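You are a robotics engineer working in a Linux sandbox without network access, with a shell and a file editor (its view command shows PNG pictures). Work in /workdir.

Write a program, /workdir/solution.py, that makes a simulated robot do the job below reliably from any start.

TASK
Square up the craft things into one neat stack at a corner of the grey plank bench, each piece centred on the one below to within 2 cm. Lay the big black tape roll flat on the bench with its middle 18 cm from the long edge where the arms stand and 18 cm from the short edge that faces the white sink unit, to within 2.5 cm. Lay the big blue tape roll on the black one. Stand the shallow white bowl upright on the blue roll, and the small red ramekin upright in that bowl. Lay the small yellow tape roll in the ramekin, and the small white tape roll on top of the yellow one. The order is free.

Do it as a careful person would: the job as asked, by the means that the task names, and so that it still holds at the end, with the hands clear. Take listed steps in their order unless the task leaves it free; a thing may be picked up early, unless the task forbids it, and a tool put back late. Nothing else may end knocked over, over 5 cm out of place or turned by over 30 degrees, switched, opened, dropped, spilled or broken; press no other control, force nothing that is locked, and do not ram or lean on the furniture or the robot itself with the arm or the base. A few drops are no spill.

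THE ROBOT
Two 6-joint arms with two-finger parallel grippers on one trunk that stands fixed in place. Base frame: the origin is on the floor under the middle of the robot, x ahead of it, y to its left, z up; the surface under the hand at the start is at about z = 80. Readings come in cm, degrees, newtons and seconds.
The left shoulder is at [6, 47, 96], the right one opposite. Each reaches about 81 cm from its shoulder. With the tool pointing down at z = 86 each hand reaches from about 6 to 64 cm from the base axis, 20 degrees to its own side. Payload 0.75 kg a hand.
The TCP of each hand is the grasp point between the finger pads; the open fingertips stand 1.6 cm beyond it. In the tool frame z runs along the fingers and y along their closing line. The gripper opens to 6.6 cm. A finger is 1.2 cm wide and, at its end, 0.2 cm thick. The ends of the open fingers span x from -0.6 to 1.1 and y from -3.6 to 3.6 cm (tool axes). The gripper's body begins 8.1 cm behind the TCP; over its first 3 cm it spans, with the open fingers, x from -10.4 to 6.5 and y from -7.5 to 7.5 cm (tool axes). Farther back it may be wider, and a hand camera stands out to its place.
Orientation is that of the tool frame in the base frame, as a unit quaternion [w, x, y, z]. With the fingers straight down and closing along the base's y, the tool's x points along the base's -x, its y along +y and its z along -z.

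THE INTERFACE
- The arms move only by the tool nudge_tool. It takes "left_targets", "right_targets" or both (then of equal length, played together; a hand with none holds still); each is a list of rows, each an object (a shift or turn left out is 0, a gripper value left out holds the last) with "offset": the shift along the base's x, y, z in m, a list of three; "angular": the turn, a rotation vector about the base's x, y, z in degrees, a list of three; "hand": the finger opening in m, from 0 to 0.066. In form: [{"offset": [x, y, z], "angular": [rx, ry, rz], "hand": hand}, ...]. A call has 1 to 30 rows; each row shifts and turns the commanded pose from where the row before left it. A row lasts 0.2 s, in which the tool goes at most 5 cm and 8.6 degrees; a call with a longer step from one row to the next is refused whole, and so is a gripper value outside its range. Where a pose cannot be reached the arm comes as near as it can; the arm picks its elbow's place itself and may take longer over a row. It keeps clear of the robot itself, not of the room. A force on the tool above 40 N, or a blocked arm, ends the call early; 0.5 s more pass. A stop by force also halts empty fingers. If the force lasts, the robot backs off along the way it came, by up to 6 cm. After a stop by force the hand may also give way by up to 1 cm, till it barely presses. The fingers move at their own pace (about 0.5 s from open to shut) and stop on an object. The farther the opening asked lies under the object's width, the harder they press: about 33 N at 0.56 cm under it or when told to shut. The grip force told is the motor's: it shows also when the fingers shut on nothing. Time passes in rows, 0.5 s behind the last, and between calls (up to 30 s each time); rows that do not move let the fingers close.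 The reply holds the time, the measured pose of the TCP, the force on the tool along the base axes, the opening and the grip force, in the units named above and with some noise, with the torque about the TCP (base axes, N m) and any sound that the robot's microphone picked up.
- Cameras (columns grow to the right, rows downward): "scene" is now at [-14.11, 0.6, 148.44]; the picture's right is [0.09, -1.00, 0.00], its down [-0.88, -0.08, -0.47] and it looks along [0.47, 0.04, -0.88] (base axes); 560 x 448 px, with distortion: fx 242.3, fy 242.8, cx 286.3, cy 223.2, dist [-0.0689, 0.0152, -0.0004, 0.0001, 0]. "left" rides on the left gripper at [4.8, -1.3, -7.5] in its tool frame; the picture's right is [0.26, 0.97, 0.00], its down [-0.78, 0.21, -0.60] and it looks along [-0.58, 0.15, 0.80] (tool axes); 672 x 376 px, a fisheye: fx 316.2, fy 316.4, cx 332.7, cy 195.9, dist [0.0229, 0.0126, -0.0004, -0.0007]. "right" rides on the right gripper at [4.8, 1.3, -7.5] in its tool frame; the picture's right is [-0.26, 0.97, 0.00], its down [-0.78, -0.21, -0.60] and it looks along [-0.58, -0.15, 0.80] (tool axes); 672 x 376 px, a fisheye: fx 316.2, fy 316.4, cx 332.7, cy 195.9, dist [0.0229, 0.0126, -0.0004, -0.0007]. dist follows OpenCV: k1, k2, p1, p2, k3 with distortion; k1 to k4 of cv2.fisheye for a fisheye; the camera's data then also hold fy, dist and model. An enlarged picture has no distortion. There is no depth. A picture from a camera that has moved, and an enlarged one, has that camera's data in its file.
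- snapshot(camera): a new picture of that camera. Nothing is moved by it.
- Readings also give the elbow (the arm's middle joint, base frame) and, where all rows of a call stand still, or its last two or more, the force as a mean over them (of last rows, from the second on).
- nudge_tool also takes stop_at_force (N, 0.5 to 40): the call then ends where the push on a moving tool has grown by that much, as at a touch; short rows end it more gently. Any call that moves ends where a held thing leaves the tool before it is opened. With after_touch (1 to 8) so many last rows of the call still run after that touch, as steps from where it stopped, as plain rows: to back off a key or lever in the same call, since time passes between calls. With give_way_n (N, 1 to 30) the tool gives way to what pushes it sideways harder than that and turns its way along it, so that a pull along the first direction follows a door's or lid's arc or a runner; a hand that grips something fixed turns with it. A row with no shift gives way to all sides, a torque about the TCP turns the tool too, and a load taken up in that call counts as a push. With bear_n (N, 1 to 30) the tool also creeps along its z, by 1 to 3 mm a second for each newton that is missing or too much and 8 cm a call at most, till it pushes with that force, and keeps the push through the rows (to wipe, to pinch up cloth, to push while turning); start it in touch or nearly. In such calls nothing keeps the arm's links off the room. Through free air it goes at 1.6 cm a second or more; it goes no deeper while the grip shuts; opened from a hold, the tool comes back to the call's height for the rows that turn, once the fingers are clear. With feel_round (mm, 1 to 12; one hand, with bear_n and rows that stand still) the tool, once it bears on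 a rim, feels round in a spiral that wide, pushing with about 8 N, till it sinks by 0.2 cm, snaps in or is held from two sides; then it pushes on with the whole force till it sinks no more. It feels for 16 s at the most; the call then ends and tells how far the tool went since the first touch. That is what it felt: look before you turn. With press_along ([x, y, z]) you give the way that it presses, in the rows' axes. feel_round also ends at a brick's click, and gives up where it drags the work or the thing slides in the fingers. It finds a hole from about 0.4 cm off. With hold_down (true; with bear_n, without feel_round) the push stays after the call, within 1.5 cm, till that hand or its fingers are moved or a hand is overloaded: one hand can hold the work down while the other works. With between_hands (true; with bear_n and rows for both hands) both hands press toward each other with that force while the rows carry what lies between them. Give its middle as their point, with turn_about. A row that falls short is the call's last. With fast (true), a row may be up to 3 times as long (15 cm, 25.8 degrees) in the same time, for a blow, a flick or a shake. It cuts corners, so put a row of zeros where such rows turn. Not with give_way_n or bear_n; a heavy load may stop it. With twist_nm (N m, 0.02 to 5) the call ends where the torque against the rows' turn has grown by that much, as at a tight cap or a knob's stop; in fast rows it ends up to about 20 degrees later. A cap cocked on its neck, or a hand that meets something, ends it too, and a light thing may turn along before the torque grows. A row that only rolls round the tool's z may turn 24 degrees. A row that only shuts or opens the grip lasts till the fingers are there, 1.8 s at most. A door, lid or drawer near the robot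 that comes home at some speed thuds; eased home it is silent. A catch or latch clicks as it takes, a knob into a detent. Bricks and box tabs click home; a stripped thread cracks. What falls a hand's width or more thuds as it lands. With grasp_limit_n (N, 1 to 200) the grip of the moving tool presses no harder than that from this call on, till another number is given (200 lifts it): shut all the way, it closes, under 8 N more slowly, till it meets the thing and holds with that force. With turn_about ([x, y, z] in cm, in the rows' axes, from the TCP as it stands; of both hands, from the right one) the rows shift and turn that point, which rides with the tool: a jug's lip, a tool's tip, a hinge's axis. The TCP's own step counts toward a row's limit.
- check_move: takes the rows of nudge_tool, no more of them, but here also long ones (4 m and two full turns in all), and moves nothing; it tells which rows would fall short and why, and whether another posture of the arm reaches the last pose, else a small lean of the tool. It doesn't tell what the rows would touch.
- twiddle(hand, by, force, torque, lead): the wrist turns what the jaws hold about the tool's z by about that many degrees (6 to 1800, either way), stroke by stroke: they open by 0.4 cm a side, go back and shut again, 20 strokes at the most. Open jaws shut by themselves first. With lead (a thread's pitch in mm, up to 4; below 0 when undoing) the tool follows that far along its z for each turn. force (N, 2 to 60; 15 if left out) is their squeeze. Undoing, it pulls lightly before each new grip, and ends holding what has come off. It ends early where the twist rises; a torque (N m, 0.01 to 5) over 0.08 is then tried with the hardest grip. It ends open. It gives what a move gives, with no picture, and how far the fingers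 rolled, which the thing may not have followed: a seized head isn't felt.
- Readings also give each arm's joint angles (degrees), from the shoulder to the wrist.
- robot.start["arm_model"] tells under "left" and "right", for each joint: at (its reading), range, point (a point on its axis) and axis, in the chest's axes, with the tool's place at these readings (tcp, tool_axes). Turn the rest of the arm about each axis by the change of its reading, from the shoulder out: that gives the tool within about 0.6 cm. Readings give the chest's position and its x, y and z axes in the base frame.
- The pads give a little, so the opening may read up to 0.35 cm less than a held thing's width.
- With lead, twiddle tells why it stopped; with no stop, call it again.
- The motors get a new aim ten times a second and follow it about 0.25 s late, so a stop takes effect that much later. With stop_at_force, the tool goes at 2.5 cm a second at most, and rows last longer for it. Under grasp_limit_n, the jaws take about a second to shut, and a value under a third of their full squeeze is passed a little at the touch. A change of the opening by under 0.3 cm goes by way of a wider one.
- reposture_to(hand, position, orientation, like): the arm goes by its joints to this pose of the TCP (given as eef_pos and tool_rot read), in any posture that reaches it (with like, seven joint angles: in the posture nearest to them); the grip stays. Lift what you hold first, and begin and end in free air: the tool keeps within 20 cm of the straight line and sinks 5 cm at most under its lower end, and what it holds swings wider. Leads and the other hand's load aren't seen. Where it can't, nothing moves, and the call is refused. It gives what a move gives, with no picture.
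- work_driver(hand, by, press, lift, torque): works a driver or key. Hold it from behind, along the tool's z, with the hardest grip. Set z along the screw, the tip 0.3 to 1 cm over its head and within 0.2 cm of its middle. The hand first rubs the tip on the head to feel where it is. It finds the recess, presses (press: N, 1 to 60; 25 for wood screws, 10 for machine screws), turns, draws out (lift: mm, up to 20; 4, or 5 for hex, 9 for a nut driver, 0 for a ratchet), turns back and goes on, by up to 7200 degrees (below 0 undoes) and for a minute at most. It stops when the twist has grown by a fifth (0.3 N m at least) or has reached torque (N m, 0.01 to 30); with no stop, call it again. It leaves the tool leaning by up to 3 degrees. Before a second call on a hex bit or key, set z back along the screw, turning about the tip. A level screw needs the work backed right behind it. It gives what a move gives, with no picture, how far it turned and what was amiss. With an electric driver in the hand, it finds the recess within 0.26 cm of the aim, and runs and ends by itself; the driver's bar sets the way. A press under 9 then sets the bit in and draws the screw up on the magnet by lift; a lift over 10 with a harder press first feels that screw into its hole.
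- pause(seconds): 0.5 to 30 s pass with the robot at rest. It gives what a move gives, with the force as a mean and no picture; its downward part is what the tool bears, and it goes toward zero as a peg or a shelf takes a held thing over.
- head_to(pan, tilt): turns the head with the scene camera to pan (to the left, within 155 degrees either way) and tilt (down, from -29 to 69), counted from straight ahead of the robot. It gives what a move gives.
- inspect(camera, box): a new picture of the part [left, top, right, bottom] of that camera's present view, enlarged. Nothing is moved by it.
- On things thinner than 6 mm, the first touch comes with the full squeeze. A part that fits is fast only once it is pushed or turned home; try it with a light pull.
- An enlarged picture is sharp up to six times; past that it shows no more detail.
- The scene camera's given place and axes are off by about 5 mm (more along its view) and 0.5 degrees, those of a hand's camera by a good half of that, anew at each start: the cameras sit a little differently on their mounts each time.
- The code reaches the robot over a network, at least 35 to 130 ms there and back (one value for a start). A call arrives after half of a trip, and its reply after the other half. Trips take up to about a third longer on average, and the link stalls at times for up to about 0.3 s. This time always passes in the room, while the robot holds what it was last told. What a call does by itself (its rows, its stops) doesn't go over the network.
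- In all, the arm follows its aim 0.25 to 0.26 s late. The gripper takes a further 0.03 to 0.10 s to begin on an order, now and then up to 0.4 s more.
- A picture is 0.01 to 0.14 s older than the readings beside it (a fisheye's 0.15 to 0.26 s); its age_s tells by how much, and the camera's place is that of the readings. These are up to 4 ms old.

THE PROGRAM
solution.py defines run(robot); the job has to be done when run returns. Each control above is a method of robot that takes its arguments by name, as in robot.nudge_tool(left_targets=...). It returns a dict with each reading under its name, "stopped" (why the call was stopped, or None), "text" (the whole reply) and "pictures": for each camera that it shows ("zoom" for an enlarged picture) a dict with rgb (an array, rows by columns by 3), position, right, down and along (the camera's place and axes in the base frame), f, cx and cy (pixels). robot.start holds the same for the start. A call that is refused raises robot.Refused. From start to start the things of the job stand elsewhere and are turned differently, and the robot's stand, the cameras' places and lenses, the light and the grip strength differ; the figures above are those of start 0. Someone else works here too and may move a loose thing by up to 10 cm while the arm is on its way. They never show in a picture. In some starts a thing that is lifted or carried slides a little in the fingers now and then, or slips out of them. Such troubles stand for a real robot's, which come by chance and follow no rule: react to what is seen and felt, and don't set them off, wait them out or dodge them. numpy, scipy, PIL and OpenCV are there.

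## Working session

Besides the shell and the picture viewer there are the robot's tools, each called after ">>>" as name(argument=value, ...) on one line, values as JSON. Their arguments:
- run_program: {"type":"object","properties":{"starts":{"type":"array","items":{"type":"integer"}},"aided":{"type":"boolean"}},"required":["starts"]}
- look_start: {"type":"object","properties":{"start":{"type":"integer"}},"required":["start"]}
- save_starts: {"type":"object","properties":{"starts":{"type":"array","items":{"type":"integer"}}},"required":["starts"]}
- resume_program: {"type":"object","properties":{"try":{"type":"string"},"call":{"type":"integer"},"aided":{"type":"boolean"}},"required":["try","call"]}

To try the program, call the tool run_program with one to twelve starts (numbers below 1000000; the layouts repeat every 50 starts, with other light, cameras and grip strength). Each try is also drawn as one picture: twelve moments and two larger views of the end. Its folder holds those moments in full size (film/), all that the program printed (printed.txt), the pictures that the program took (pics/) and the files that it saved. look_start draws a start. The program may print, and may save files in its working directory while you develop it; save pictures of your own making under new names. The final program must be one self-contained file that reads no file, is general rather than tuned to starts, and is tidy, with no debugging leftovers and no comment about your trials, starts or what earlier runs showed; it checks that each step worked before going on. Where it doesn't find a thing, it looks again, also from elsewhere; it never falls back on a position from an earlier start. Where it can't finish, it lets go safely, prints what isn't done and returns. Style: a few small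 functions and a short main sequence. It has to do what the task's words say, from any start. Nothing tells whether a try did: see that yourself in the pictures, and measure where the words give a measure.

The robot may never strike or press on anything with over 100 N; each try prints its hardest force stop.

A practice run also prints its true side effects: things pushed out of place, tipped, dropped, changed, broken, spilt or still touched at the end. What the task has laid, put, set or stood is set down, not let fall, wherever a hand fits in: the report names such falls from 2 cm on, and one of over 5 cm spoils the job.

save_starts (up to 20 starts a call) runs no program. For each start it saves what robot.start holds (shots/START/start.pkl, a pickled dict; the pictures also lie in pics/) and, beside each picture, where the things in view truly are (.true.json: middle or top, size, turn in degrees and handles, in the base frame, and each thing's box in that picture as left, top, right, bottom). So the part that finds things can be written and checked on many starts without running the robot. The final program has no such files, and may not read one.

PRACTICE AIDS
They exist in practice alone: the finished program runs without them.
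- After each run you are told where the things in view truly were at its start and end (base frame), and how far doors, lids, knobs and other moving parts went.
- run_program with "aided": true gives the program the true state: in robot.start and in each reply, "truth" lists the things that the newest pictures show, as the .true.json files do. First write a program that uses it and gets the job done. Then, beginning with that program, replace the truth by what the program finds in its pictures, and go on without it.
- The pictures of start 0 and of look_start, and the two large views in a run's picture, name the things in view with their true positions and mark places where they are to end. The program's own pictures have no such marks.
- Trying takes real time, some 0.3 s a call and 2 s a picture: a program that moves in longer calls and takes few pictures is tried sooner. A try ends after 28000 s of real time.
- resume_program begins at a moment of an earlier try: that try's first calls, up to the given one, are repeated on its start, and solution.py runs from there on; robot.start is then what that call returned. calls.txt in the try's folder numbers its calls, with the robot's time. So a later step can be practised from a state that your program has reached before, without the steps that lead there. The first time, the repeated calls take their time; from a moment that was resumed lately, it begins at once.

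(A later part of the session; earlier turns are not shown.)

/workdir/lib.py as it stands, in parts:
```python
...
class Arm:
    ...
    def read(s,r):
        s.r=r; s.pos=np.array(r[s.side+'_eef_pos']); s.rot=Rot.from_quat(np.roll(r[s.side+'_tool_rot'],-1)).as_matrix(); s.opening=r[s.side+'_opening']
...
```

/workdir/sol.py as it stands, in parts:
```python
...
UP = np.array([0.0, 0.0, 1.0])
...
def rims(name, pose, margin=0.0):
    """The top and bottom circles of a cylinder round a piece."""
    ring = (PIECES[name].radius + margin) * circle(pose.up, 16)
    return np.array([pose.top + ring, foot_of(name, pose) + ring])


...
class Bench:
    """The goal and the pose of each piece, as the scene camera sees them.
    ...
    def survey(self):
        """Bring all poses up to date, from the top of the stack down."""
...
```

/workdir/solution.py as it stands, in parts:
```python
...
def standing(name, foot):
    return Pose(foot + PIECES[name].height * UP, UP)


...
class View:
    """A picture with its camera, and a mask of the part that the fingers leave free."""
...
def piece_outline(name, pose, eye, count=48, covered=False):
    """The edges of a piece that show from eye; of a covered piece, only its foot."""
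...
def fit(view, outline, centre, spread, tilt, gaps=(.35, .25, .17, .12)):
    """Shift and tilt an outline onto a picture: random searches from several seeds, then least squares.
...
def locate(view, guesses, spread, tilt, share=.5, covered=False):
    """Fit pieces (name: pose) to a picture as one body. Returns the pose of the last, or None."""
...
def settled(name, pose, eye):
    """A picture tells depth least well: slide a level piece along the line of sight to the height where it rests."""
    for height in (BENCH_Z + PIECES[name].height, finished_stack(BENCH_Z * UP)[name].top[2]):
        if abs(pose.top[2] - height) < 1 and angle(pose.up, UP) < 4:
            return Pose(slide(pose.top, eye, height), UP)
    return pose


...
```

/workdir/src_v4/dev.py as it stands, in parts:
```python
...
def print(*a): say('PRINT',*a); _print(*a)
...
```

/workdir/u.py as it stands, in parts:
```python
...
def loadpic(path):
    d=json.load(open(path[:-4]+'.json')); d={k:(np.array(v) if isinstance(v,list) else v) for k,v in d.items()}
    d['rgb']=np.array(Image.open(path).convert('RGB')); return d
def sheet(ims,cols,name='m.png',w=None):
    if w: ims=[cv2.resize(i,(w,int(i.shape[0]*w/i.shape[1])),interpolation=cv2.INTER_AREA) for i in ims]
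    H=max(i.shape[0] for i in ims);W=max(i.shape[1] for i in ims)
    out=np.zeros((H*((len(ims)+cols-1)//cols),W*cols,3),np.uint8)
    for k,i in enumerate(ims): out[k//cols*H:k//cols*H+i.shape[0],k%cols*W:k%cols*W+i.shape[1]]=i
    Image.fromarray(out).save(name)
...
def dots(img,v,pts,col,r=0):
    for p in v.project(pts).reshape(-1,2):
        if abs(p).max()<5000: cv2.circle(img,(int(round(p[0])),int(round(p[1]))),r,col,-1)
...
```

>>> run_program(starts=[531216,541317,551418,561520,571621,581722,591823,601925,612026,622127,632228,642330])

```text
start 531216: the program ran to its end; ended at 298 s after 209 calls; force stops 0; side effects: none; picture: runs/033_start531216/film.png
truly, at the start (base frame, cm): duct tape middle [30.3, 2.7, 82.4], turned 78.0 degrees; bench top top [62.5, 52.0, 80.0], turned -90.0 degrees; masking tape middle [66.2, -23.0, 81.2], turned -161.0 degrees; shallow bowl middle [58.4, 22.1, 82.2], turned -164.0 degrees; ramekin middle [53.3, -2.4, 82.3], turned -31.0 degrees; dish top [58.4, 22.1, 80.5], turned -164.0 degrees; insulating tape middle [26.3, 19.9, 80.9], turned 120.0 degrees; ramekin top [53.3, -2.4, 80.8], turned -31.0 degrees; insulating tape middle [52.6, -18.8, 80.9], turned -83.0 degrees
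truly, at the end (base frame, cm): duct tape middle [38.9, -10.3, 82.4], turned 61.0 degrees; bench top top [62.5, 52.0, 80.0], turned -90.0 degrees; masking tape middle [39.2, -10.2, 86.0], turned -104.0 degrees; shallow bowl middle [39.5, -10.4, 89.5], turned -155.0 degrees; ramekin middle [39.5, -10.4, 90.1], turned -52.0 degrees; dish top [39.5, -10.4, 87.8], turned -155.0 degrees; insulating tape middle [39.6, -10.1, 89.5], turned 64.0 degrees; ramekin top [39.5, -10.4, 88.6], turned -52.0 degrees; insulating tape middle [39.8, -10.4, 91.4], turned -51.0 degrees
truly, parts that move: air pump dial turns from 0 (shut) to 90 (open) degrees: 0 at the start, 0 to 0 on the way, 0 at the end
The stack is done.

start 541317: the program ran to its end; ended at 355 s after 253 calls; force stops 0; side effects: none; picture: runs/033_start541317/film.png
truly, at the start (base frame, cm): duct tape middle [27.6, -1.0, 82.4], turned 102.0 degrees; bench top top [62.5, 47.0, 80.0], turned -90.0 degrees; masking tape middle [63.0, -27.7, 81.2], turned 106.0 degrees; shallow bowl middle [62.0, 7.8, 82.2], turned 86.0 degrees; ramekin middle [62.2, -11.6, 82.3], turned 62.0 degrees; dish top [62.0, 7.8, 80.5], turned 86.0 degrees; insulating tape middle [26.9, 16.1, 80.9], turned 151.0 degrees; ramekin top [62.2, -11.6, 80.8], turned 62.0 degrees; insulating tape middle [33.6, -27.1, 80.9], turned 160.0 degrees
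truly, at the end (base frame, cm): duct tape middle [38.4, -14.9, 82.4], turned 84.0 degrees; bench top top [62.5, 47.0, 80.0], turned -90.0 degrees; masking tape middle [38.3, -14.8, 86.0], turned 180.0 degrees; shallow bowl middle [38.4, -14.9, 89.5], turned 70.0 degrees; ramekin middle [38.3, -14.5, 90.1], turned 106.0 degrees; dish top [38.4, -14.9, 87.8], turned 70.0 degrees; insulating tape middle [38.4, -14.7, 89.5], turned 162.0 degrees; ramekin top [38.3, -14.5, 88.6], turned 106.0 degrees; insulating tape middle [38.1, -14.3, 91.4], turned 165.0 degrees
truly, parts that move: air pump dial turns from 0 (shut) to 90 (open) degrees: 0 at the start, 0 to 0 on the way, 0 at the end
Trying again: the blue roll slipped out of the fingers.
The stack is done.

start 551418: the program ran to its end; ended at 284 s after 209 calls; force stops 0; side effects: none; picture: runs/033_start551418/film.png
truly, at the start (base frame, cm): duct tape middle [36.0, 9.0, 82.4], turned -90.0 degrees; bench top top [62.5, 57.0, 80.0], turned -90.0 degrees; masking tape middle [61.5, -13.8, 81.2], turned -159.0 degrees; shallow bowl middle [64.3, 17.8, 82.2], turned 66.0 degrees; ramekin middle [54.9, 1.6, 82.3], turned -95.0 degrees; dish top [64.3, 17.8, 80.5], turned 66.0 degrees; insulating tape middle [30.8, 30.5, 80.9], turned 84.0 degrees; ramekin top [54.9, 1.6, 80.8], turned -95.0 degrees; insulating tape middle [28.6, -15.9, 80.9], turned -7.0 degrees
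truly, at the end (base frame, cm): duct tape middle [38.6, -4.9, 82.4], turned -87.0 degrees; bench top top [62.5, 57.0, 80.0], turned -90.0 degrees; masking tape middle [38.7, -4.9, 86.0], turned -111.0 degrees; shallow bowl middle [38.9, -4.9, 89.5], turned 21.0 degrees; ramekin middle [38.7, -5.0, 90.1], turned -131.0 degrees; dish top [38.9, -4.9, 87.8], turned 21.0 degrees; insulating tape middle [38.9, -4.9, 89.5], turned -37.0 degrees; ramekin top [38.7, -5.0, 88.6], turned -131.0 degrees; insulating tape middle [38.8, -5.0, 91.4], turned -51.0 degrees
truly, parts that move: air pump dial turns from 0 (shut) to 90 (open) degrees: 0 at the start, 0 to 0 on the way, 0 at the end
The stack is done.

start 561520: the program ran to its end; ended at 773 s after 570 calls; force stops 0; side effects: none; picture: runs/033_start561520/film.png
truly, at the start (base frame, cm): duct tape middle [30.3, -3.0, 82.4], turned 170.0 degrees; bench top top [62.5, 52.0, 80.0], turned -90.0 degrees; masking tape middle [62.6, -18.5, 81.2], turned 91.0 degrees; shallow bowl middle [52.0, 15.3, 82.2], turned -12.0 degrees; ramekin middle [57.4, -3.4, 82.3], turned -134.0 degrees; dish top [52.0, 15.3, 80.5], turned -12.0 degrees; insulating tape middle [37.0, 24.0, 80.9], turned -118.0 degrees; ramekin top [57.4, -3.4, 80.8], turned -134.0 degrees; insulating tape middle [33.1, -23.6, 80.9], turned 12.0 degrees
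truly, at the end (base frame, cm): duct tape middle [38.3, -10.1, 82.4], turned 153.0 degrees; bench top top [62.5, 52.0, 80.0], turned -90.0 degrees; masking tape middle [37.8, -10.4, 86.0], turned 141.0 degrees; shallow bowl middle [38.2, -10.2, 89.5], turned -31.0 degrees; ramekin middle [37.8, -10.1, 90.1], turned -88.0 degrees; dish top [38.2, -10.2, 87.8], turned -31.0 degrees; insulating tape middle [38.0, -10.0, 89.5], turned 147.0 degrees; ramekin top [37.8, -10.1, 88.6], turned -88.0 degrees; insulating tape middle [37.6, -10.2, 91.4], turned 32.0 degrees
truly, parts that move: air pump dial turns from 0 (shut) to 90 (open) degrees: 0 at the start, 0 to 0 on the way, 0 at the end
Trying again: the blue roll is not where it was.
Trying again: the blue roll is not where it was.
Trying again: the blue roll is not where it was.
Trying again: the blue roll is not where it was.
Trying again: the blue roll is not where it was.
Trying again: the blue roll is not where it was.
Trying again: the bowl could not be lined up with the stack.
Trying again: the blue roll is not where it was.
Trying again: the blue roll is not where it was.
Trying again: the blue roll is not where it was.
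Trying again: the blue roll is not where it was.
Looking again: the bowl slipped out of the fingers.
The stack is done.

start 571621: the program ran to its end; ended at 292 s after 206 calls; force stops 0; side effects: none; picture: runs/033_start571621/film.png
truly, at the start (base frame, cm): duct tape middle [36.0, -1.0, 82.4], turned -90.0 degrees; masking tape middle [58.2, -26.9, 81.2], turned 87.0 degrees; shallow bowl middle [60.7, 9.9, 82.2], turned 117.0 degrees; ramekin middle [65.9, -11.8, 82.3], turned -23.0 degrees; dish top [60.7, 9.9, 80.5], turned 117.0 degrees; insulating tape middle [38.0, 14.1, 80.9], turned 168.0 degrees; ramekin top [65.9, -11.8, 80.8], turned -23.0 degrees; insulating tape middle [30.0, -29.5, 80.9], turned -149.0 degrees
truly, at the end (base frame, cm): duct tape middle [38.5, -15.1, 82.4], turned -99.0 degrees; bench top top [62.5, 47.0, 80.0], turned -90.0 degrees; masking tape middle [38.5, -15.2, 86.0], turned 118.0 degrees; shallow bowl middle [38.9, -15.4, 89.5], turned 115.0 degrees; ramekin middle [38.8, -15.1, 90.1], turned 29.0 degrees; dish top [38.9, -15.4, 87.8], turned 115.0 degrees; insulating tape middle [38.8, -15.0, 89.5], turned 108.0 degrees; ramekin top [38.8, -15.1, 88.6], turned 29.0 degrees; insulating tape middle [38.8, -15.0, 91.4], turned -108.0 degrees
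truly, parts that move: air pump dial turns from 0 (shut) to 90 (open) degrees: 0 at the start, 0 to 0 on the way, 0 at the end
The stack is done.

start 581722: the program ran to its end; ended at 340 s after 231 calls; force stops 0; side effects: none; picture: runs/033_start581722/film.png
truly, at the start (base frame, cm): duct tape middle [30.1, 6.6, 82.4], turned -138.0 degrees; bench top top [62.5, 57.0, 80.0], turned -90.0 degrees; masking tape middle [58.8, -13.3, 81.2], turned 2.0 degrees; shallow bowl middle [59.1, 24.5, 82.2], turned -91.0 degrees; ramekin middle [54.6, 8.3, 82.3], turned 64.0 degrees; dish top [59.1, 24.5, 80.5], turned -91.0 degrees; insulating tape middle [42.5, 32.8, 80.9], turned -21.0 degrees; ramekin top [54.6, 8.3, 80.8], turned 64.0 degrees; insulating tape middle [39.1, -19.4, 80.9], turned -166.0 degrees
truly, at the end (base frame, cm): duct tape middle [38.7, -5.3, 82.4], turned -123.0 degrees; bench top top [62.5, 57.0, 80.0], turned -90.0 degrees; masking tape middle [38.5, -5.4, 86.0], turned 51.0 degrees; shallow bowl middle [38.7, -5.5, 89.5], turned -92.0 degrees; ramekin middle [38.5, -5.5, 90.1], turned 59.0 degrees; dish top [38.7, -5.5, 87.8], turned -92.0 degrees; insulating tape middle [38.5, -5.5, 89.5], turned -154.0 degrees; ramekin top [38.5, -5.5, 88.6], turned 59.0 degrees; insulating tape middle [38.3, -5.4, 91.4], turned -97.0 degrees
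truly, parts that move: air pump dial turns from 0 (shut) to 90 (open) degrees: 0 at the start, 0 to 0 on the way, 0 at the end
The stack is done.

start 591823: the program ran to its end; ended at 308 s after 226 calls; force stops 0; side effects: none; picture: runs/033_start591823/film.png
truly, at the start (base frame, cm): duct tape middle [35.2, 1.2, 82.4], turned -171.0 degrees; bench top top [62.5, 57.0, 80.0], turned -90.0 degrees; masking tape middle [53.5, -14.9, 81.2], turned -90.0 degrees; shallow bowl middle [52.6, 24.8, 82.2], turned 175.0 degrees; ramekin middle [66.0, -9.2, 82.3], turned -8.0 degrees; dish top [52.6, 24.8, 80.5], turned 175.0 degrees; insulating tape middle [37.5, 30.8, 80.9], turned 94.0 degrees; insulating tape middle [30.1, -20.1, 80.9], turned -155.0 degrees
truly, at the end (base frame, cm): duct tape middle [38.8, -5.0, 82.4], turned -150.0 degrees; bench top top [62.5, 57.0, 80.0], turned -90.0 degrees; masking tape middle [38.7, -5.1, 86.0], turned -50.0 degrees; shallow bowl middle [39.0, -5.3, 89.5], turned -155.0 degrees; ramekin middle [38.7, -5.0, 90.1], turned 42.0 degrees; dish top [39.0, -5.3, 87.8], turned -155.0 degrees; insulating tape middle [38.5, -4.8, 89.5], turned 19.0 degrees; ramekin top [38.7, -5.0, 88.6], turned 42.0 degrees; insulating tape middle [38.5, -5.0, 91.4], turned -124.0 degrees
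truly, parts that move: air pump dial turns from 0 (shut) to 90 (open) degrees: 0 at the start, 0 to 0 on the way, 0 at the end
Trying again: the blue roll is not where it was.
The stack is done.

start 601925: the program ran to its end; ended at 333 s after 235 calls; force stops 0; side effects: none; picture: runs/033_start601925/film.png
truly, at the start (base frame, cm): duct tape middle [36.0, 9.0, 82.4], turned -90.0 degrees; bench top top [62.5, 57.0, 80.0], turned -90.0 degrees; masking tape middle [58.8, -17.5, 81.2], turned 61.0 degrees; shallow bowl middle [58.8, 26.0, 82.2], turned 108.0 degrees; ramekin middle [60.7, 0.0, 82.3], turned 122.0 degrees; dish top [58.8, 26.0, 80.5], turned 108.0 degrees; insulating tape middle [37.1, 20.1, 80.9], turned -87.0 degrees; ramekin top [60.7, 0.0, 80.8], turned 122.0 degrees; insulating tape middle [32.9, -15.3, 80.9], turned -85.0 degrees
truly, at the end (base frame, cm): duct tape middle [38.4, -5.4, 82.4], turned -80.0 degrees; bench top top [62.5, 57.0, 80.0], turned -90.0 degrees; masking tape middle [38.1, -5.3, 86.0], turned 114.0 degrees; shallow bowl middle [38.2, -5.3, 89.5], turned 100.0 degrees; ramekin middle [37.7, -5.2, 90.1], turned 66.0 degrees; dish top [38.2, -5.3, 87.8], turned 100.0 degrees; insulating tape middle [37.7, -4.9, 89.5], turned 161.0 degrees; ramekin top [37.7, -5.2, 88.6], turned 66.0 degrees; insulating tape middle [37.5, -5.3, 91.4], turned -23.0 degrees
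truly, parts that move: air pump dial turns from 0 (shut) to 90 (open) degrees: 0 at the start, 0 to 0 on the way, 0 at the end
The stack is done.

start 612026: the program ran to its end; ended at 253 s after 176 calls; force stops 0; side effects: none; picture: runs/033_start612026/film.png
truly, at the start (base frame, cm): duct tape middle [25.6, 15.5, 82.4], turned -43.0 degrees; bench top top [62.5, 62.0, 80.0], turned -90.0 degrees; masking tape middle [53.5, -9.9, 81.2], turned -90.0 degrees; shallow bowl middle [52.9, 21.5, 82.2], turned -90.0 degrees; ramekin middle [67.3, 12.6, 82.3], turned 55.0 degrees; dish top [52.9, 21.5, 80.5], turned -90.0 degrees; insulating tape middle [32.8, 31.5, 80.9], turned 150.0 degrees; ramekin top [67.3, 12.6, 80.8], turned 55.0 degrees; insulating tape middle [35.3, -15.2, 80.9], turned -103.0 degrees
truly, at the end (base frame, cm): duct tape middle [38.5, 0.0, 82.4], turned -41.0 degrees; bench top top [62.5, 62.0, 80.0], turned -90.0 degrees; masking tape middle [38.4, 0.3, 86.0], turned -52.0 degrees; shallow bowl middle [38.6, 0.1, 89.5], turned -102.0 degrees; ramekin middle [38.4, 0.4, 90.1], turned -9.0 degrees; dish top [38.6, 0.1, 87.8], turned -102.0 degrees; insulating tape middle [38.3, 0.5, 89.5], turned 125.0 degrees; ramekin top [38.4, 0.4, 88.6], turned -9.0 degrees; insulating tape middle [38.5, 0.3, 91.4], turned -80.0 degrees
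truly, parts that move: air pump dial turns from 0 (shut) to 90 (open) degrees: 0 at the start, 0 to 0 on the way, 0 at the end
The stack is done.

start 622127: the program ran to its end; ended at 326 s after 226 calls; force stops 0; side effects: none; picture: runs/033_start622127/film.png
truly, at the start (base frame, cm): duct tape middle [36.0, 9.0, 82.4], turned -90.0 degrees; bench top top [62.5, 57.0, 80.0], turned -90.0 degrees; masking tape middle [58.6, -17.1, 81.2], turned -98.0 degrees; shallow bowl middle [52.9, 16.5, 82.2], turned -90.0 degrees; ramekin middle [50.1, 2.2, 82.3], turned -84.0 degrees; dish top [52.9, 16.5, 80.5], turned -90.0 degrees; insulating tape middle [46.2, 30.1, 80.9], turned -34.0 degrees; ramekin top [50.1, 2.2, 80.8], turned -84.0 degrees; insulating tape middle [33.1, -16.7, 80.9], turned 141.0 degrees
truly, at the end (base frame, cm): duct tape middle [38.7, -5.3, 82.4], turned -70.0 degrees; bench top top [62.5, 57.0, 80.0], turned -90.0 degrees; masking tape middle [38.7, -5.2, 86.0], turned -41.0 degrees; shallow bowl middle [38.8, -5.4, 89.5], turned -82.0 degrees; ramekin middle [38.7, -5.5, 90.1], turned -83.0 degrees; dish top [38.8, -5.4, 87.8], turned -82.0 degrees; insulating tape middle [38.8, -5.5, 89.5], turned -165.0 degrees; ramekin top [38.7, -5.5, 88.6], turned -83.0 degrees; insulating tape middle [38.8, -5.4, 91.4], turned 110.0 degrees
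truly, parts that move: air pump dial turns from 0 (shut) to 90 (open) degrees: 0 at the start, 0 to 0 on the way, 0 at the end
The stack is done.

start 632228: the program ran to its end; ended at 354 s after 256 calls; force stops 2, the hardest at 40 N; side effects: none; picture: runs/033_start632228/film.png
truly, at the start (base frame, cm): duct tape middle [34.7, -6.6, 82.4], turned 117.0 degrees; bench top top [62.5, 47.0, 80.0], turned -90.0 degrees; masking tape middle [55.5, -27.2, 81.2], turned 176.0 degrees; shallow bowl middle [55.8, 6.7, 82.2], turned -91.0 degrees; ramekin middle [62.8, -10.7, 82.3], turned -90.0 degrees; dish top [55.8, 6.7, 80.5], turned -91.0 degrees; insulating tape middle [36.9, 9.9, 80.9], turned -165.0 degrees; insulating tape middle [38.1, -28.5, 80.9], turned -180.0 degrees
truly, at the end (base frame, cm): duct tape middle [38.8, -15.1, 82.4], turned 111.0 degrees; bench top top [62.5, 47.0, 80.0], turned -90.0 degrees; masking tape middle [38.9, -15.0, 86.0], turned -157.0 degrees; shallow bowl middle [39.2, -15.0, 89.5], turned -39.0 degrees; ramekin middle [39.2, -14.7, 90.1], turned -53.0 degrees; dish top [39.2, -15.0, 87.8], turned -39.0 degrees; insulating tape middle [39.3, -14.5, 89.5], turned -168.0 degrees; ramekin top [39.2, -14.7, 88.6], turned -53.0 degrees; insulating tape middle [39.4, -14.7, 91.4], turned -167.0 degrees
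Trying again: the black roll is not where it was.
The stack is done.

start 642330: the program ran to its end; ended at 333 s after 235 calls; force stops 0; side effects: none; picture: runs/033_start642330/film.png
truly, at the start (base frame, cm): duct tape middle [32.6, -3.3, 82.4], turned 76.0 degrees; bench top top [62.5, 52.0, 80.0], turned -90.0 degrees; masking tape middle [63.4, -20.8, 81.2], turned -12.0 degrees; shallow bowl middle [53.6, 14.3, 82.2], turned 171.0 degrees; ramekin middle [53.2, -6.7, 82.3], turned -59.0 degrees; dish top [53.6, 14.3, 80.5], turned 171.0 degrees; insulating tape middle [31.0, 25.9, 80.9], turned -111.0 degrees; ramekin top [53.2, -6.7, 80.8], turned -59.0 degrees; insulating tape middle [37.6, -23.1, 80.9], turned 2.0 degrees
truly, at the end (base frame, cm): duct tape middle [38.9, -10.2, 82.4], turned 83.0 degrees; bench top top [62.5, 52.0, 80.0], turned -90.0 degrees; masking tape middle [39.0, -10.3, 86.0], turned 42.0 degrees; shallow bowl middle [39.3, -10.5, 89.5], turned -173.0 degrees; ramekin middle [39.2, -10.3, 90.1], turned -42.0 degrees; dish top [39.3, -10.5, 87.8], turned -173.0 degrees; insulating tape middle [39.0, -10.2, 89.5], turned -153.0 degrees; ramekin top [39.2, -10.3, 88.6], turned -42.0 degrees; insulating tape middle [39.1, -9.9, 91.4], turned -14.0 degrees
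truly, parts that move: air pump dial turns from 0 (shut) to 90 (open) degrees: 0 at the start, 0 to 0 on the way, 0 at the end
Trying again: the black roll is not where it was.
The stack is done.
```

View /workdir/runs/032_start511014/film.png

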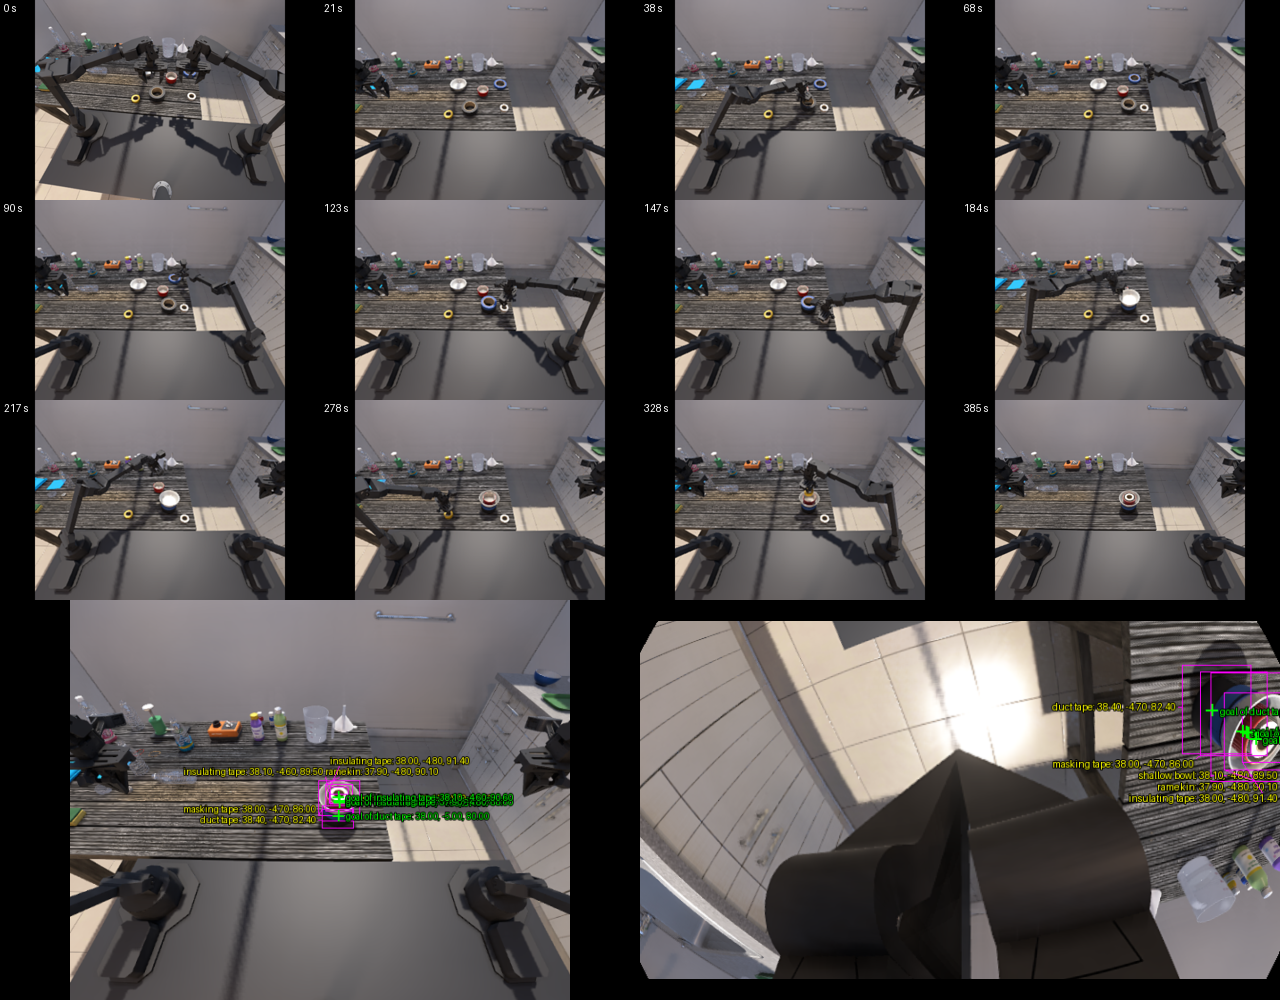

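View /workdir/runs/033_start561520/film.png

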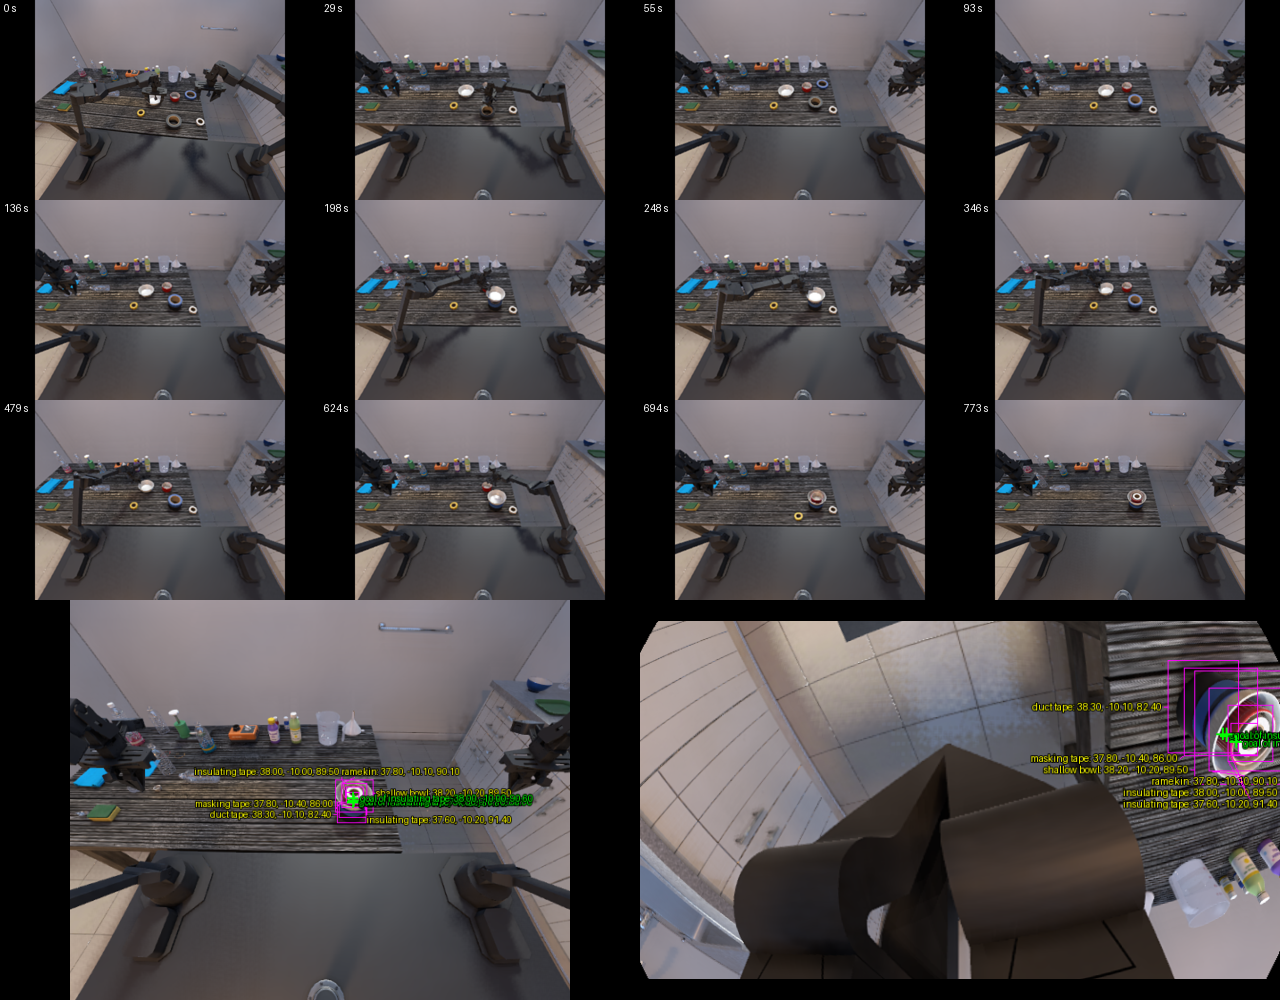

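```bash
cd /workdir && ls; cat build.sh; cat ed.py; for f in t20.py t29.py t31.py; do echo "== $f"; cat $f; done
```

```text
R.pkl
a.txt
b.txt
build.sh
dbg.py
ed.py
ev.py
final_v1.py
geo.py
kin.py
lib.py
m.png
m2.png
mont.py
mount.py
mount2.py
pics
reach.py
runs
shots
sol.py
solution.py
src
src_v1
src_v2
src_v3
src_v4
start0
stop234505.png
t1.py
t10.py
t11.py
t12.py
t13.py
t14.py
t15.py
t16.py
t17.py
t18.py
t19.py
t2.py
t20.py
t21.py
t22.py
t23.py
t24.py
t25.py
t26.py
t27.py
t28.py
t29.py
t3.py
t30.py
t31.py
t4.py
t5.py
t6.py
t7.py
t8.py
t9.py
truepose.py
u.py
variants.py
vis.py
yel.pkl
cd /workdir; cat src/p1.py src/p2.py src/p3.py > sol.py; if [ "$1" = dev ]; then cat sol.py src/dev.py > solution.py; else cp sol.py solution.py; fi
def sub(path, a, b):
    s=open(path).read(); assert s.count(a)==1,(path,a,s.count(a)); open(path,'w').write(s.replace(a,b))
p1,p2,p3='src/p1.py','src/p2.py','src/p3.py'
== t20.py
from u import *
M=pickle.load(open('runs/%s/mot.pkl'%sys.argv[1],'rb')); lo,hi=int(sys.argv[2]),int(sys.argv[3])
for m in M:
    if lo<=m['n']<=hi:
        r=m['r']; s=m['side']
        sh=np.array([6,47 if s=='left' else -47,96]); p=np.array(r[s+'_eef_pos'])
        R=Rot.from_quat(np.roll(r[s+'_tool_rot'],-1)).as_matrix(); w=p-WRIST*R[:,2]
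        extra=[l for l in r['text'].split('\n') if not l.startswith(('left_','right_','chest','head','t:'))]
        print(m['n'],m['who'],'t%.1f'%m['t'],p,np.array(r[s+'_joint angles']),'span %.1f'%np.linalg.norm(w-sh),extra)
        if str(m['n']) in sys.argv[4:]: print(np.array([list(np.array(x.get('offset',(0,0,0)))*100)+list(x.get('angular',(0,0,0))) for x in m['rows']]))
== t29.py
from u import *
rows=[]
for f in sorted(glob.glob(sys.argv[1]+'/mot.pkl')):
    if '022_' in f: continue
    J=[(abs(m['r'][m['side']+'_joint angles'][4]),m['r'][m['side']+'_joint angles'][5],m['n'],m['stage'],m['who'],abs(m['r'][m['side']+'_joint angles'][6])) for m in pickle.load(open(f,'rb'))]
    a=max(J); b=min(J,key=lambda j:j[1]); c=min(J,key=lambda j:j[1]*np.cos(np.radians(j[0])))
    print(f[5:18],'max j4',a[:5],' min j5',b[:5],' min down %.0f'%(c[1]*np.cos(np.radians(c[0]))),'j6',max(j[5] for j in J))
== t31.py
import re,glob,sys,collections,numpy as np
D=collections.defaultdict(list)
for f in sorted(glob.glob('runs/0[1-9][0-9]_*/log.txt')):
    if int(f[5:8])<18 or '019_' in f: continue
    cur=None
    for l in open(f):
        m=re.search(r'MOVE (.*?) (left|right) cost \S+ \[(.*?), (.*?)\]',l)
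        if m: cur=dict(name=m[1],tilt=int(m[4]),run=f[5:17],slip='')
        m=re.search(r'picked,.*opening (\S+)',l)
        if m: cur['o']=float(m[1]); D[cur['name']].append(cur)
        m=re.search(r'STOPPED stopped in row (\d+).*left the tool',l)
        if m: cur['slip']+='row'+m[1]
        if 'slipped' in l: cur['slip']+='!'
for k,v in D.items():
    print(k,len(v),'opening pct',np.percentile([c['o'] for c in v],[0,10,50,90,100]).round(2),'slips',[(c['run'],c['tilt'],c['o'],c['slip']) for c in v if c['slip']])
print(sorted((c['o'],c['tilt'],c['slip']) for c in D['ramekin']))
```

```bash
cd /workdir && cat u.py; cat lib.py | head -60; python3 - <<'EOF'
import glob,json
from PIL import Image,ImageDraw
fs=sorted(glob.glob('runs/033_start561520/pics/*_zoom.png'))
print(len(fs)); print(open(fs[20][:-4]+'.json').read()[:800])
sel=fs[17:65]
W,H=200,160
im=Image.new('RGB',(W*8,H*6))
for k,f in enumerate(sel):
    a=Image.open(f).convert('RGB').resize((W,H)); ImageDraw.Draw(a).text((2,2),f.split('/')[-1][:4],fill=(255,255,0)); im.paste(a,(k%8*W,k//8*H))
im.save('m.png')
EOF
```

```text
import json,glob,pickle,sys,os
import numpy as np,cv2
from PIL import Image
import sol
from sol import *
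np.set_printoptions(suppress=True,linewidth=200,precision=2)
def loadpic(path):
    d=json.load(open(path[:-4]+'.json')); d={k:(np.array(v) if isinstance(v,list) else v) for k,v in d.items()}
    d['rgb']=np.array(Image.open(path).convert('RGB')); return d
def sheet(ims,cols,name='m.png',w=None):
    if w: ims=[cv2.resize(i,(w,int(i.shape[0]*w/i.shape[1])),interpolation=cv2.INTER_AREA) for i in ims]
    H=max(i.shape[0] for i in ims);W=max(i.shape[1] for i in ims)
    out=np.zeros((H*((len(ims)+cols-1)//cols),W*cols,3),np.uint8)
    for k,i in enumerate(ims): out[k//cols*H:k//cols*H+i.shape[0],k%cols*W:k%cols*W+i.shape[1]]=i
    Image.fromarray(out).save(name)
def viewof(e):
    if e['cam']['rgb'].ndim<3: e['cam']['rgb']=cv2.imdecode(e['cam']['rgb'],1)
    v=View(e['cam'],e['eye']); v.axes=e['axes']
    v.free=np.unpackbits(e['free'])[:v.free.size].reshape(v.free.shape).astype(np.float32); return v
def dots(img,v,pts,col,r=0):
    for p in v.project(pts).reshape(-1,2):
        if abs(p).max()<5000: cv2.circle(img,(int(round(p[0])),int(round(p[1]))),r,col,-1)
def show(e,fitres=None,scale=1):
    v=viewof(e); img=np.ascontiguousarray(e['cam']['rgb']).copy()
    G={k:Pose(*p) for k,p in e['guesses'].items()}; g=list(G.values())[-1]
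    o=np.vstack([piece_outline(k,p,v.eye).points for k,p in G.items()])
    f=fitres or e['fit']
    dots(img,v,o,(255,0,255),1); dots(img,v,f[0]+(o-g.top)@f[1].T,(0,255,0),1)
    return img
def logs(pat='runs/01[4-9]_start*'):
    for d in sorted(glob.glob(pat)):
        if os.path.exists(d+'/log.pkl'): yield d,pickle.load(open(d+'/log.pkl','rb'))
TN={'black roll':'duct tape','blue roll':'masking tape','bowl':'shallow bowl','ramekin':'ramekin','yellow roll':'insulating tape','white roll':'insulating tape'}
def truetop(e,name,near):
    c=[t for t in e['cam'].get('truth') or [] if t['name']==TN[name] and 'centre' in t]
    if not c: return None,None
    t=min(c,key=lambda t:np.linalg.norm(np.array(t['centre'])+PIECES[name].height/2*UP-near))
    return np.array(t['centre'])+PIECES[name].height/2*UP,t['tilt']
"""Stack the tape rolls, the bowl and the ramekin at the corner of the plank bench.

Lengths are in cm, in the base frame. Every piece is round, so its pose is the
middle of its top ring and its axis; both are found by fitting the piece's
circular edges to a picture.
"""
from collections import namedtuple

import cv2
import numpy as np
from scipy.optimize import least_squares
from scipy.spatial.transform import Rotation as Rot

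UP = np.array([0.0, 0.0, 1.0])
BENCH_Z = 80.0
LIGHT, DARK = (.33, .34, .33), (-.33, -.34, -.33)

# A circular edge: its radius, its depth under the top, the colour inside minus
# the colour outside, and which half shows (1 near, -1 far, 0 all round).
EDGES = {
    'black': [(4.07, 0, (1.2, .3, -.9), 0), (3.78, 0, DARK, 0), (5.72, 0, LIGHT, 1)],
    'blue': [(4.07, 0, (1, 0, -1), 0), (3.8, 0, DARK, 0), (5.6, 0, (-.4, .2, .9), 0), (5.6, 2.5, (-1, 0, 1), 1)],
    'bowl': [(6.95, .05, LIGHT, 0)],
    'ramekin': [(4.2, 0, (-.5, .7, .5), 0), (4.42, .25, (1.5, -1, -.5), -1)],
    'yellow': [(3.1, 0, (.5, .5, 0), 0), (2.02, 0, (0, -1.5, .8), 0), (1.7, 0, DARK, 0), (3.1, 1.9, (.5, .5, -1), 1)],
    'white': [(3.1, 0, LIGHT, 0), (2.02, 0, (.3, -.3, -1), 0), (1.7, 0, DARK, 0)],
}
HEIGHT={'black':4.8,'blue':2.5,'bowl':4.3,'ramekin':4.6,'yellow':1.9,'white':1.9}
Pose = namedtuple('Pose', 'top up')
Outline = namedtuple('Outline', 'points out along step')


def unit(v):
    return v / (np.linalg.norm(v, axis=-1, keepdims=True) + 1e-12)


def turn(rotvec):
    """Rotation matrices from rotation vectors in degrees."""
    return Rot.from_rotvec(rotvec, degrees=True).as_matrix()


def rotvec(matrix):
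    return Rot.from_matrix(matrix).as_rotvec(degrees=True)


def sample(image, pixels):
    flat = pixels.reshape(-1, 2).astype(np.float32)
    padded = np.vstack([flat, np.zeros((-len(flat) % 1024, 2), np.float32)]).reshape(-1, 1024, 2)
    values = cv2.remap(image, padded, None, cv2.INTER_LINEAR).reshape(-1, *image.shape[2:])
    return values[:len(flat)].reshape(*pixels.shape[:-1], *image.shape[2:])


class View:
    """A picture with its camera, and a mask of the part that nothing known hides."""

    def __init__(self, picture, shift=0.0):
        self.cam = picture
        self.eye = np.array(picture['position']) + shift
        self.axes = np.array([picture[k] for k in ('right', 'down', 'along')])
        self.image = cv2.GaussianBlur(np.float32(picture['rgb']), (0, 0), 0.7)
130
{"position": [-12.77, -0.0, 149.95], "right": [-0.0009, -1.0, 0.0], "down": [-0.765, 0.0007, -0.644], "along": [0.644, -0.0006, -0.765], "f": 1373.4, "cx": 508.4, "cy": 327.7, "age_s": 0.103}
```

View /workdir/m.png

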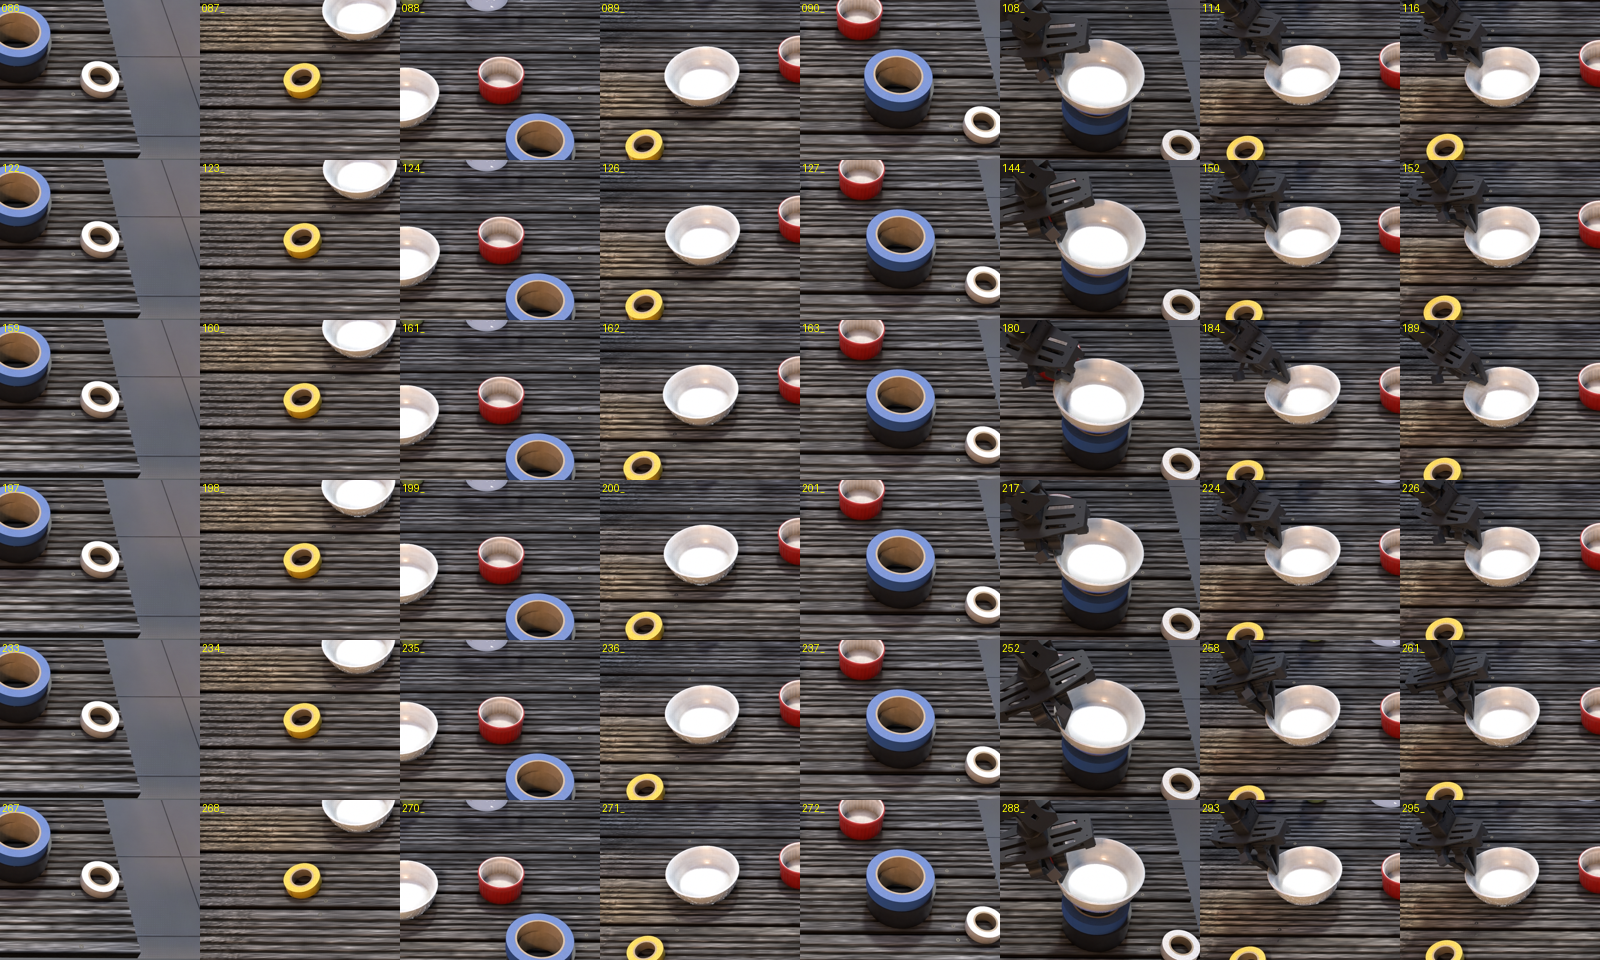

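```bash
cd /workdir && bash build.sh && cmp solution.py final_v1.py && cat > t32.py <<'EOF'
from u import *
d='runs/033_start561520/pics/'
def V(n):
    p=loadpic(d+'%03d_zoom.png'%n); return View(p,p['position'])
for a,b in ((90,108),(127,144),(163,180),(201,217),(237,252),(272,288)):
    v=V(a); g=standing('blue roll',np.array([37.8,-10.4,84.8]))
    p=locate(v,{'blue roll':g},(2,2,1.5),8); s=settled('blue roll',p,v.eye)
    print(a,'blue',p.top,p.up,'settled',s.top)
    v=V(b)
    o=piece_outline('blue roll',s,v.eye,covered=True)
    top,rot,match,seen=fit(v,o,s.top,(.8,.8,.2),.5)
    print('   ',b,'d',top-s.top,'match %.2f seen %.2f'%(match,seen), bool(locate(v,{'blue roll':s},(.8,.8,.2),.5,.35,True)))
EOF
python3 t32.py
```

```text
90 blue [39.6  -9.67 87.88] [-0.01 -0.    1.  ] settled [40.09 -9.76 87.3 ]
    108 d [-0.07  0.03  0.  ] match 1.00 seen 1.00 True
127 blue [39.6  -9.67 87.88] [-0.01 -0.    1.  ] settled [40.09 -9.76 87.3 ]
    144 d [-0.04  0.04 -0.  ] match 1.00 seen 1.00 True
163 blue [39.61 -9.68 87.87] [-0.01 -0.    1.  ] settled [40.09 -9.76 87.3 ]
    180 d [-0.09  0.04  0.  ] match 1.00 seen 1.00 True
201 blue [39.61 -9.67 87.87] [-0.01 -0.    1.  ] settled [40.09 -9.76 87.3 ]
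    217 d [-0.09  0.04  0.  ] match 1.00 seen 1.00 True
237 blue [39.61 -9.68 87.87] [-0.01 -0.    1.  ] settled [40.09 -9.76 87.3 ]
    252 d [-0.09  0.04  0.  ] match 1.00 seen 1.00 True
272 blue [39.6  -9.67 87.88] [-0.01 -0.    1.  ] settled [40.09 -9.76 87.3 ]
    288 d [-0.07  0.03  0.  ] match 1.00 seen 1.00 True
```

```bash
cd /workdir && cat > replay.py <<'EOF'
"""Feed a try's saved scene pictures to the first survey."""
from u import *
class Fake:
    def __init__(s,run):
        s.files=[f for f in sorted(glob.glob('runs/%s/pics/*.png'%run)) if not os.path.basename(f).startswith('000') and ('zoom' in f or 'scene' in f)]; s.k=0
    def head_to(s,**k): pass
    def snapshot(s,camera):
        f=s.files[s.k]; s.k+=1; print('  snap',f[-14:]); return {'pictures':{'scene':loadpic(f)}}
    def inspect(s,camera,box):
        f=s.files[s.k]; s.k+=1; print('  zoom',f[-14:],box); return {'pictures':{'zoom':loadpic(f)}}
if __name__=='__main__':
    b=Bench(Fake(sys.argv[1]),[]); b.survey(); print('lift',b.lift,'goal',b.goal); [print(k,p) for k,p in b.poses.items()]
EOF
python3 replay.py 033_start561520
```

```text
  snap /008_scene.png
  zoom s/009_zoom.png [123, 106, 397, 325]
  zoom s/010_zoom.png [248, 214, 342, 288]
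  zoom s/011_zoom.png [283, 152, 376, 227]
  zoom s/012_zoom.png [201, 168, 294, 242]
  zoom s/013_zoom.png [248, 158, 342, 232]
  zoom s/014_zoom.png [174, 199, 267, 274]
  zoom s/015_zoom.png [306, 209, 399, 283]
lift [-0.  -0.  -0.8] goal [ 39.31 -10.37  80.  ]
white roll Pose(top=array([ 33.87, -23.8 ,  81.9 ]), up=array([0., 0., 1.]))
yellow roll Pose(top=array([38.12, 23.61, 81.9 ]), up=array([0., 0., 1.]))
ramekin Pose(top=array([58.6 , -3.83, 84.6 ]), up=array([0., 0., 1.]))
bowl Pose(top=array([53.11, 14.87, 84.3 ]), up=array([0., 0., 1.]))
blue roll Pose(top=array([ 63.68, -18.98,  82.5 ]), up=array([0., 0., 1.]))
black roll Pose(top=array([31.14, -3.27, 84.8 ]), up=array([0., 0., 1.]))
```

```bash
cd /workdir && cat > t32.py <<'EOF'
from u import *
d='runs/033_start561520/pics/'
def V(n):
    p=loadpic(d+'%03d_zoom.png'%n); return View(p,p['position']-.8*UP)
ims=[]
for a,b in ((90,108),(127,144),(163,180),(201,217),(237,252),(272,288)):
    v=V(a); g=standing('blue roll',np.array([39.3,-10.4,84.8]))
    p=locate(v,{'blue roll':g},(2,2,1.5),8); s=settled('blue roll',p,v.eye)
    print(a,'blue',p.top,p.up,'settled',s.top)
    if a==90:
        img=v.cam['rgb'].copy(); dots(img,v,piece_outline('blue roll',s,v.eye).points,(0,255,0),1); dots(img,v,rims('black roll',standing('black roll',np.array([39.31,-10.37,80]))),(255,0,255),1); ims.append(img)
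    v=V(b)
    o=piece_outline('blue roll',s,v.eye,covered=True)
    top,rot,match,seen=fit(v,o,s.top,(.8,.8,.2),.5)
    print('   ',b,'d',top-s.top,'match %.2f seen %.2f'%(match,seen), bool(locate(v,{'blue roll':s},(.8,.8,.2),.5,.35,True)))
    if a==90:
        img=v.cam['rgb'].copy(); dots(img,v,o.points,(0,255,0),1); ims.append(img)
sheet(ims,2)
EOF
python3 t32.py; grep -n "inspect\|snap" runs/033_start561520/calls.txt | sed -n 20,50p | tr '\n' ';'
```

```text
90 blue [39.59 -9.67 87.09] [-0.01 -0.    1.  ] settled [39.41 -9.64 87.3 ]
    108 d [ 0.49 -0.07 -0.64] match 1.00 seen 1.00 False
127 blue [39.59 -9.67 87.09] [-0.01 -0.    1.  ] settled [39.41 -9.64 87.3 ]
    144 d [ 0.48 -0.06 -0.58] match 1.00 seen 1.00 False
163 blue [39.59 -9.67 87.09] [-0.01 -0.    1.  ] settled [39.41 -9.64 87.3 ]
    180 d [ 0.44 -0.06 -0.59] match 1.00 seen 1.00 False
201 blue [39.59 -9.67 87.09] [-0.01 -0.    1.  ] settled [39.41 -9.64 87.3 ]
    217 d [ 0.43 -0.06 -0.58] match 1.00 seen 1.00 False
237 blue [39.59 -9.67 87.09] [-0.01 -0.    1.  ] settled [39.41 -9.64 87.3 ]
    252 d [ 0.44 -0.06 -0.59] match 1.00 seen 1.00 False
272 blue [39.59 -9.67 87.09] [-0.01 -0.    1.  ] settled [39.41 -9.64 87.3 ]
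    288 d [ 0.46 -0.06 -0.58] match 1.00 seen 1.00 False
53:53 67.7 s snapshot;63:63 81.2 s inspect;66:66 83.6 s inspect;71:71 92.9 s inspect;72:72 93.2 s inspect;73:73 93.5 s inspect;74:74 93.8 s inspect;75:75 94.0 s inspect;78:78 100.4 s snapshot;82:82 104.5 s snapshot;90:90 116.8 s inspect;95:95 124.0 s inspect;97:97 125.2 s inspect;102:102 135.1 s inspect;103:103 135.3 s inspect;104:104 135.6 s inspect;105:105 135.9 s inspect;106:106 136.1 s inspect;109:109 142.5 s snapshot;113:113 146.2 s snapshot;121:121 158.2 s inspect;126:126 165.5 s inspect;128:128 166.7 s inspect;134:134 176.6 s inspect;135:135 176.9 s inspect;136:136 177.5 s inspect;137:137 177.7 s inspect;138:138 177.9 s inspect;141:141 184.4 s snapshot;144:144 187.8 s snapshot;153:153 200.7 s inspect;
```

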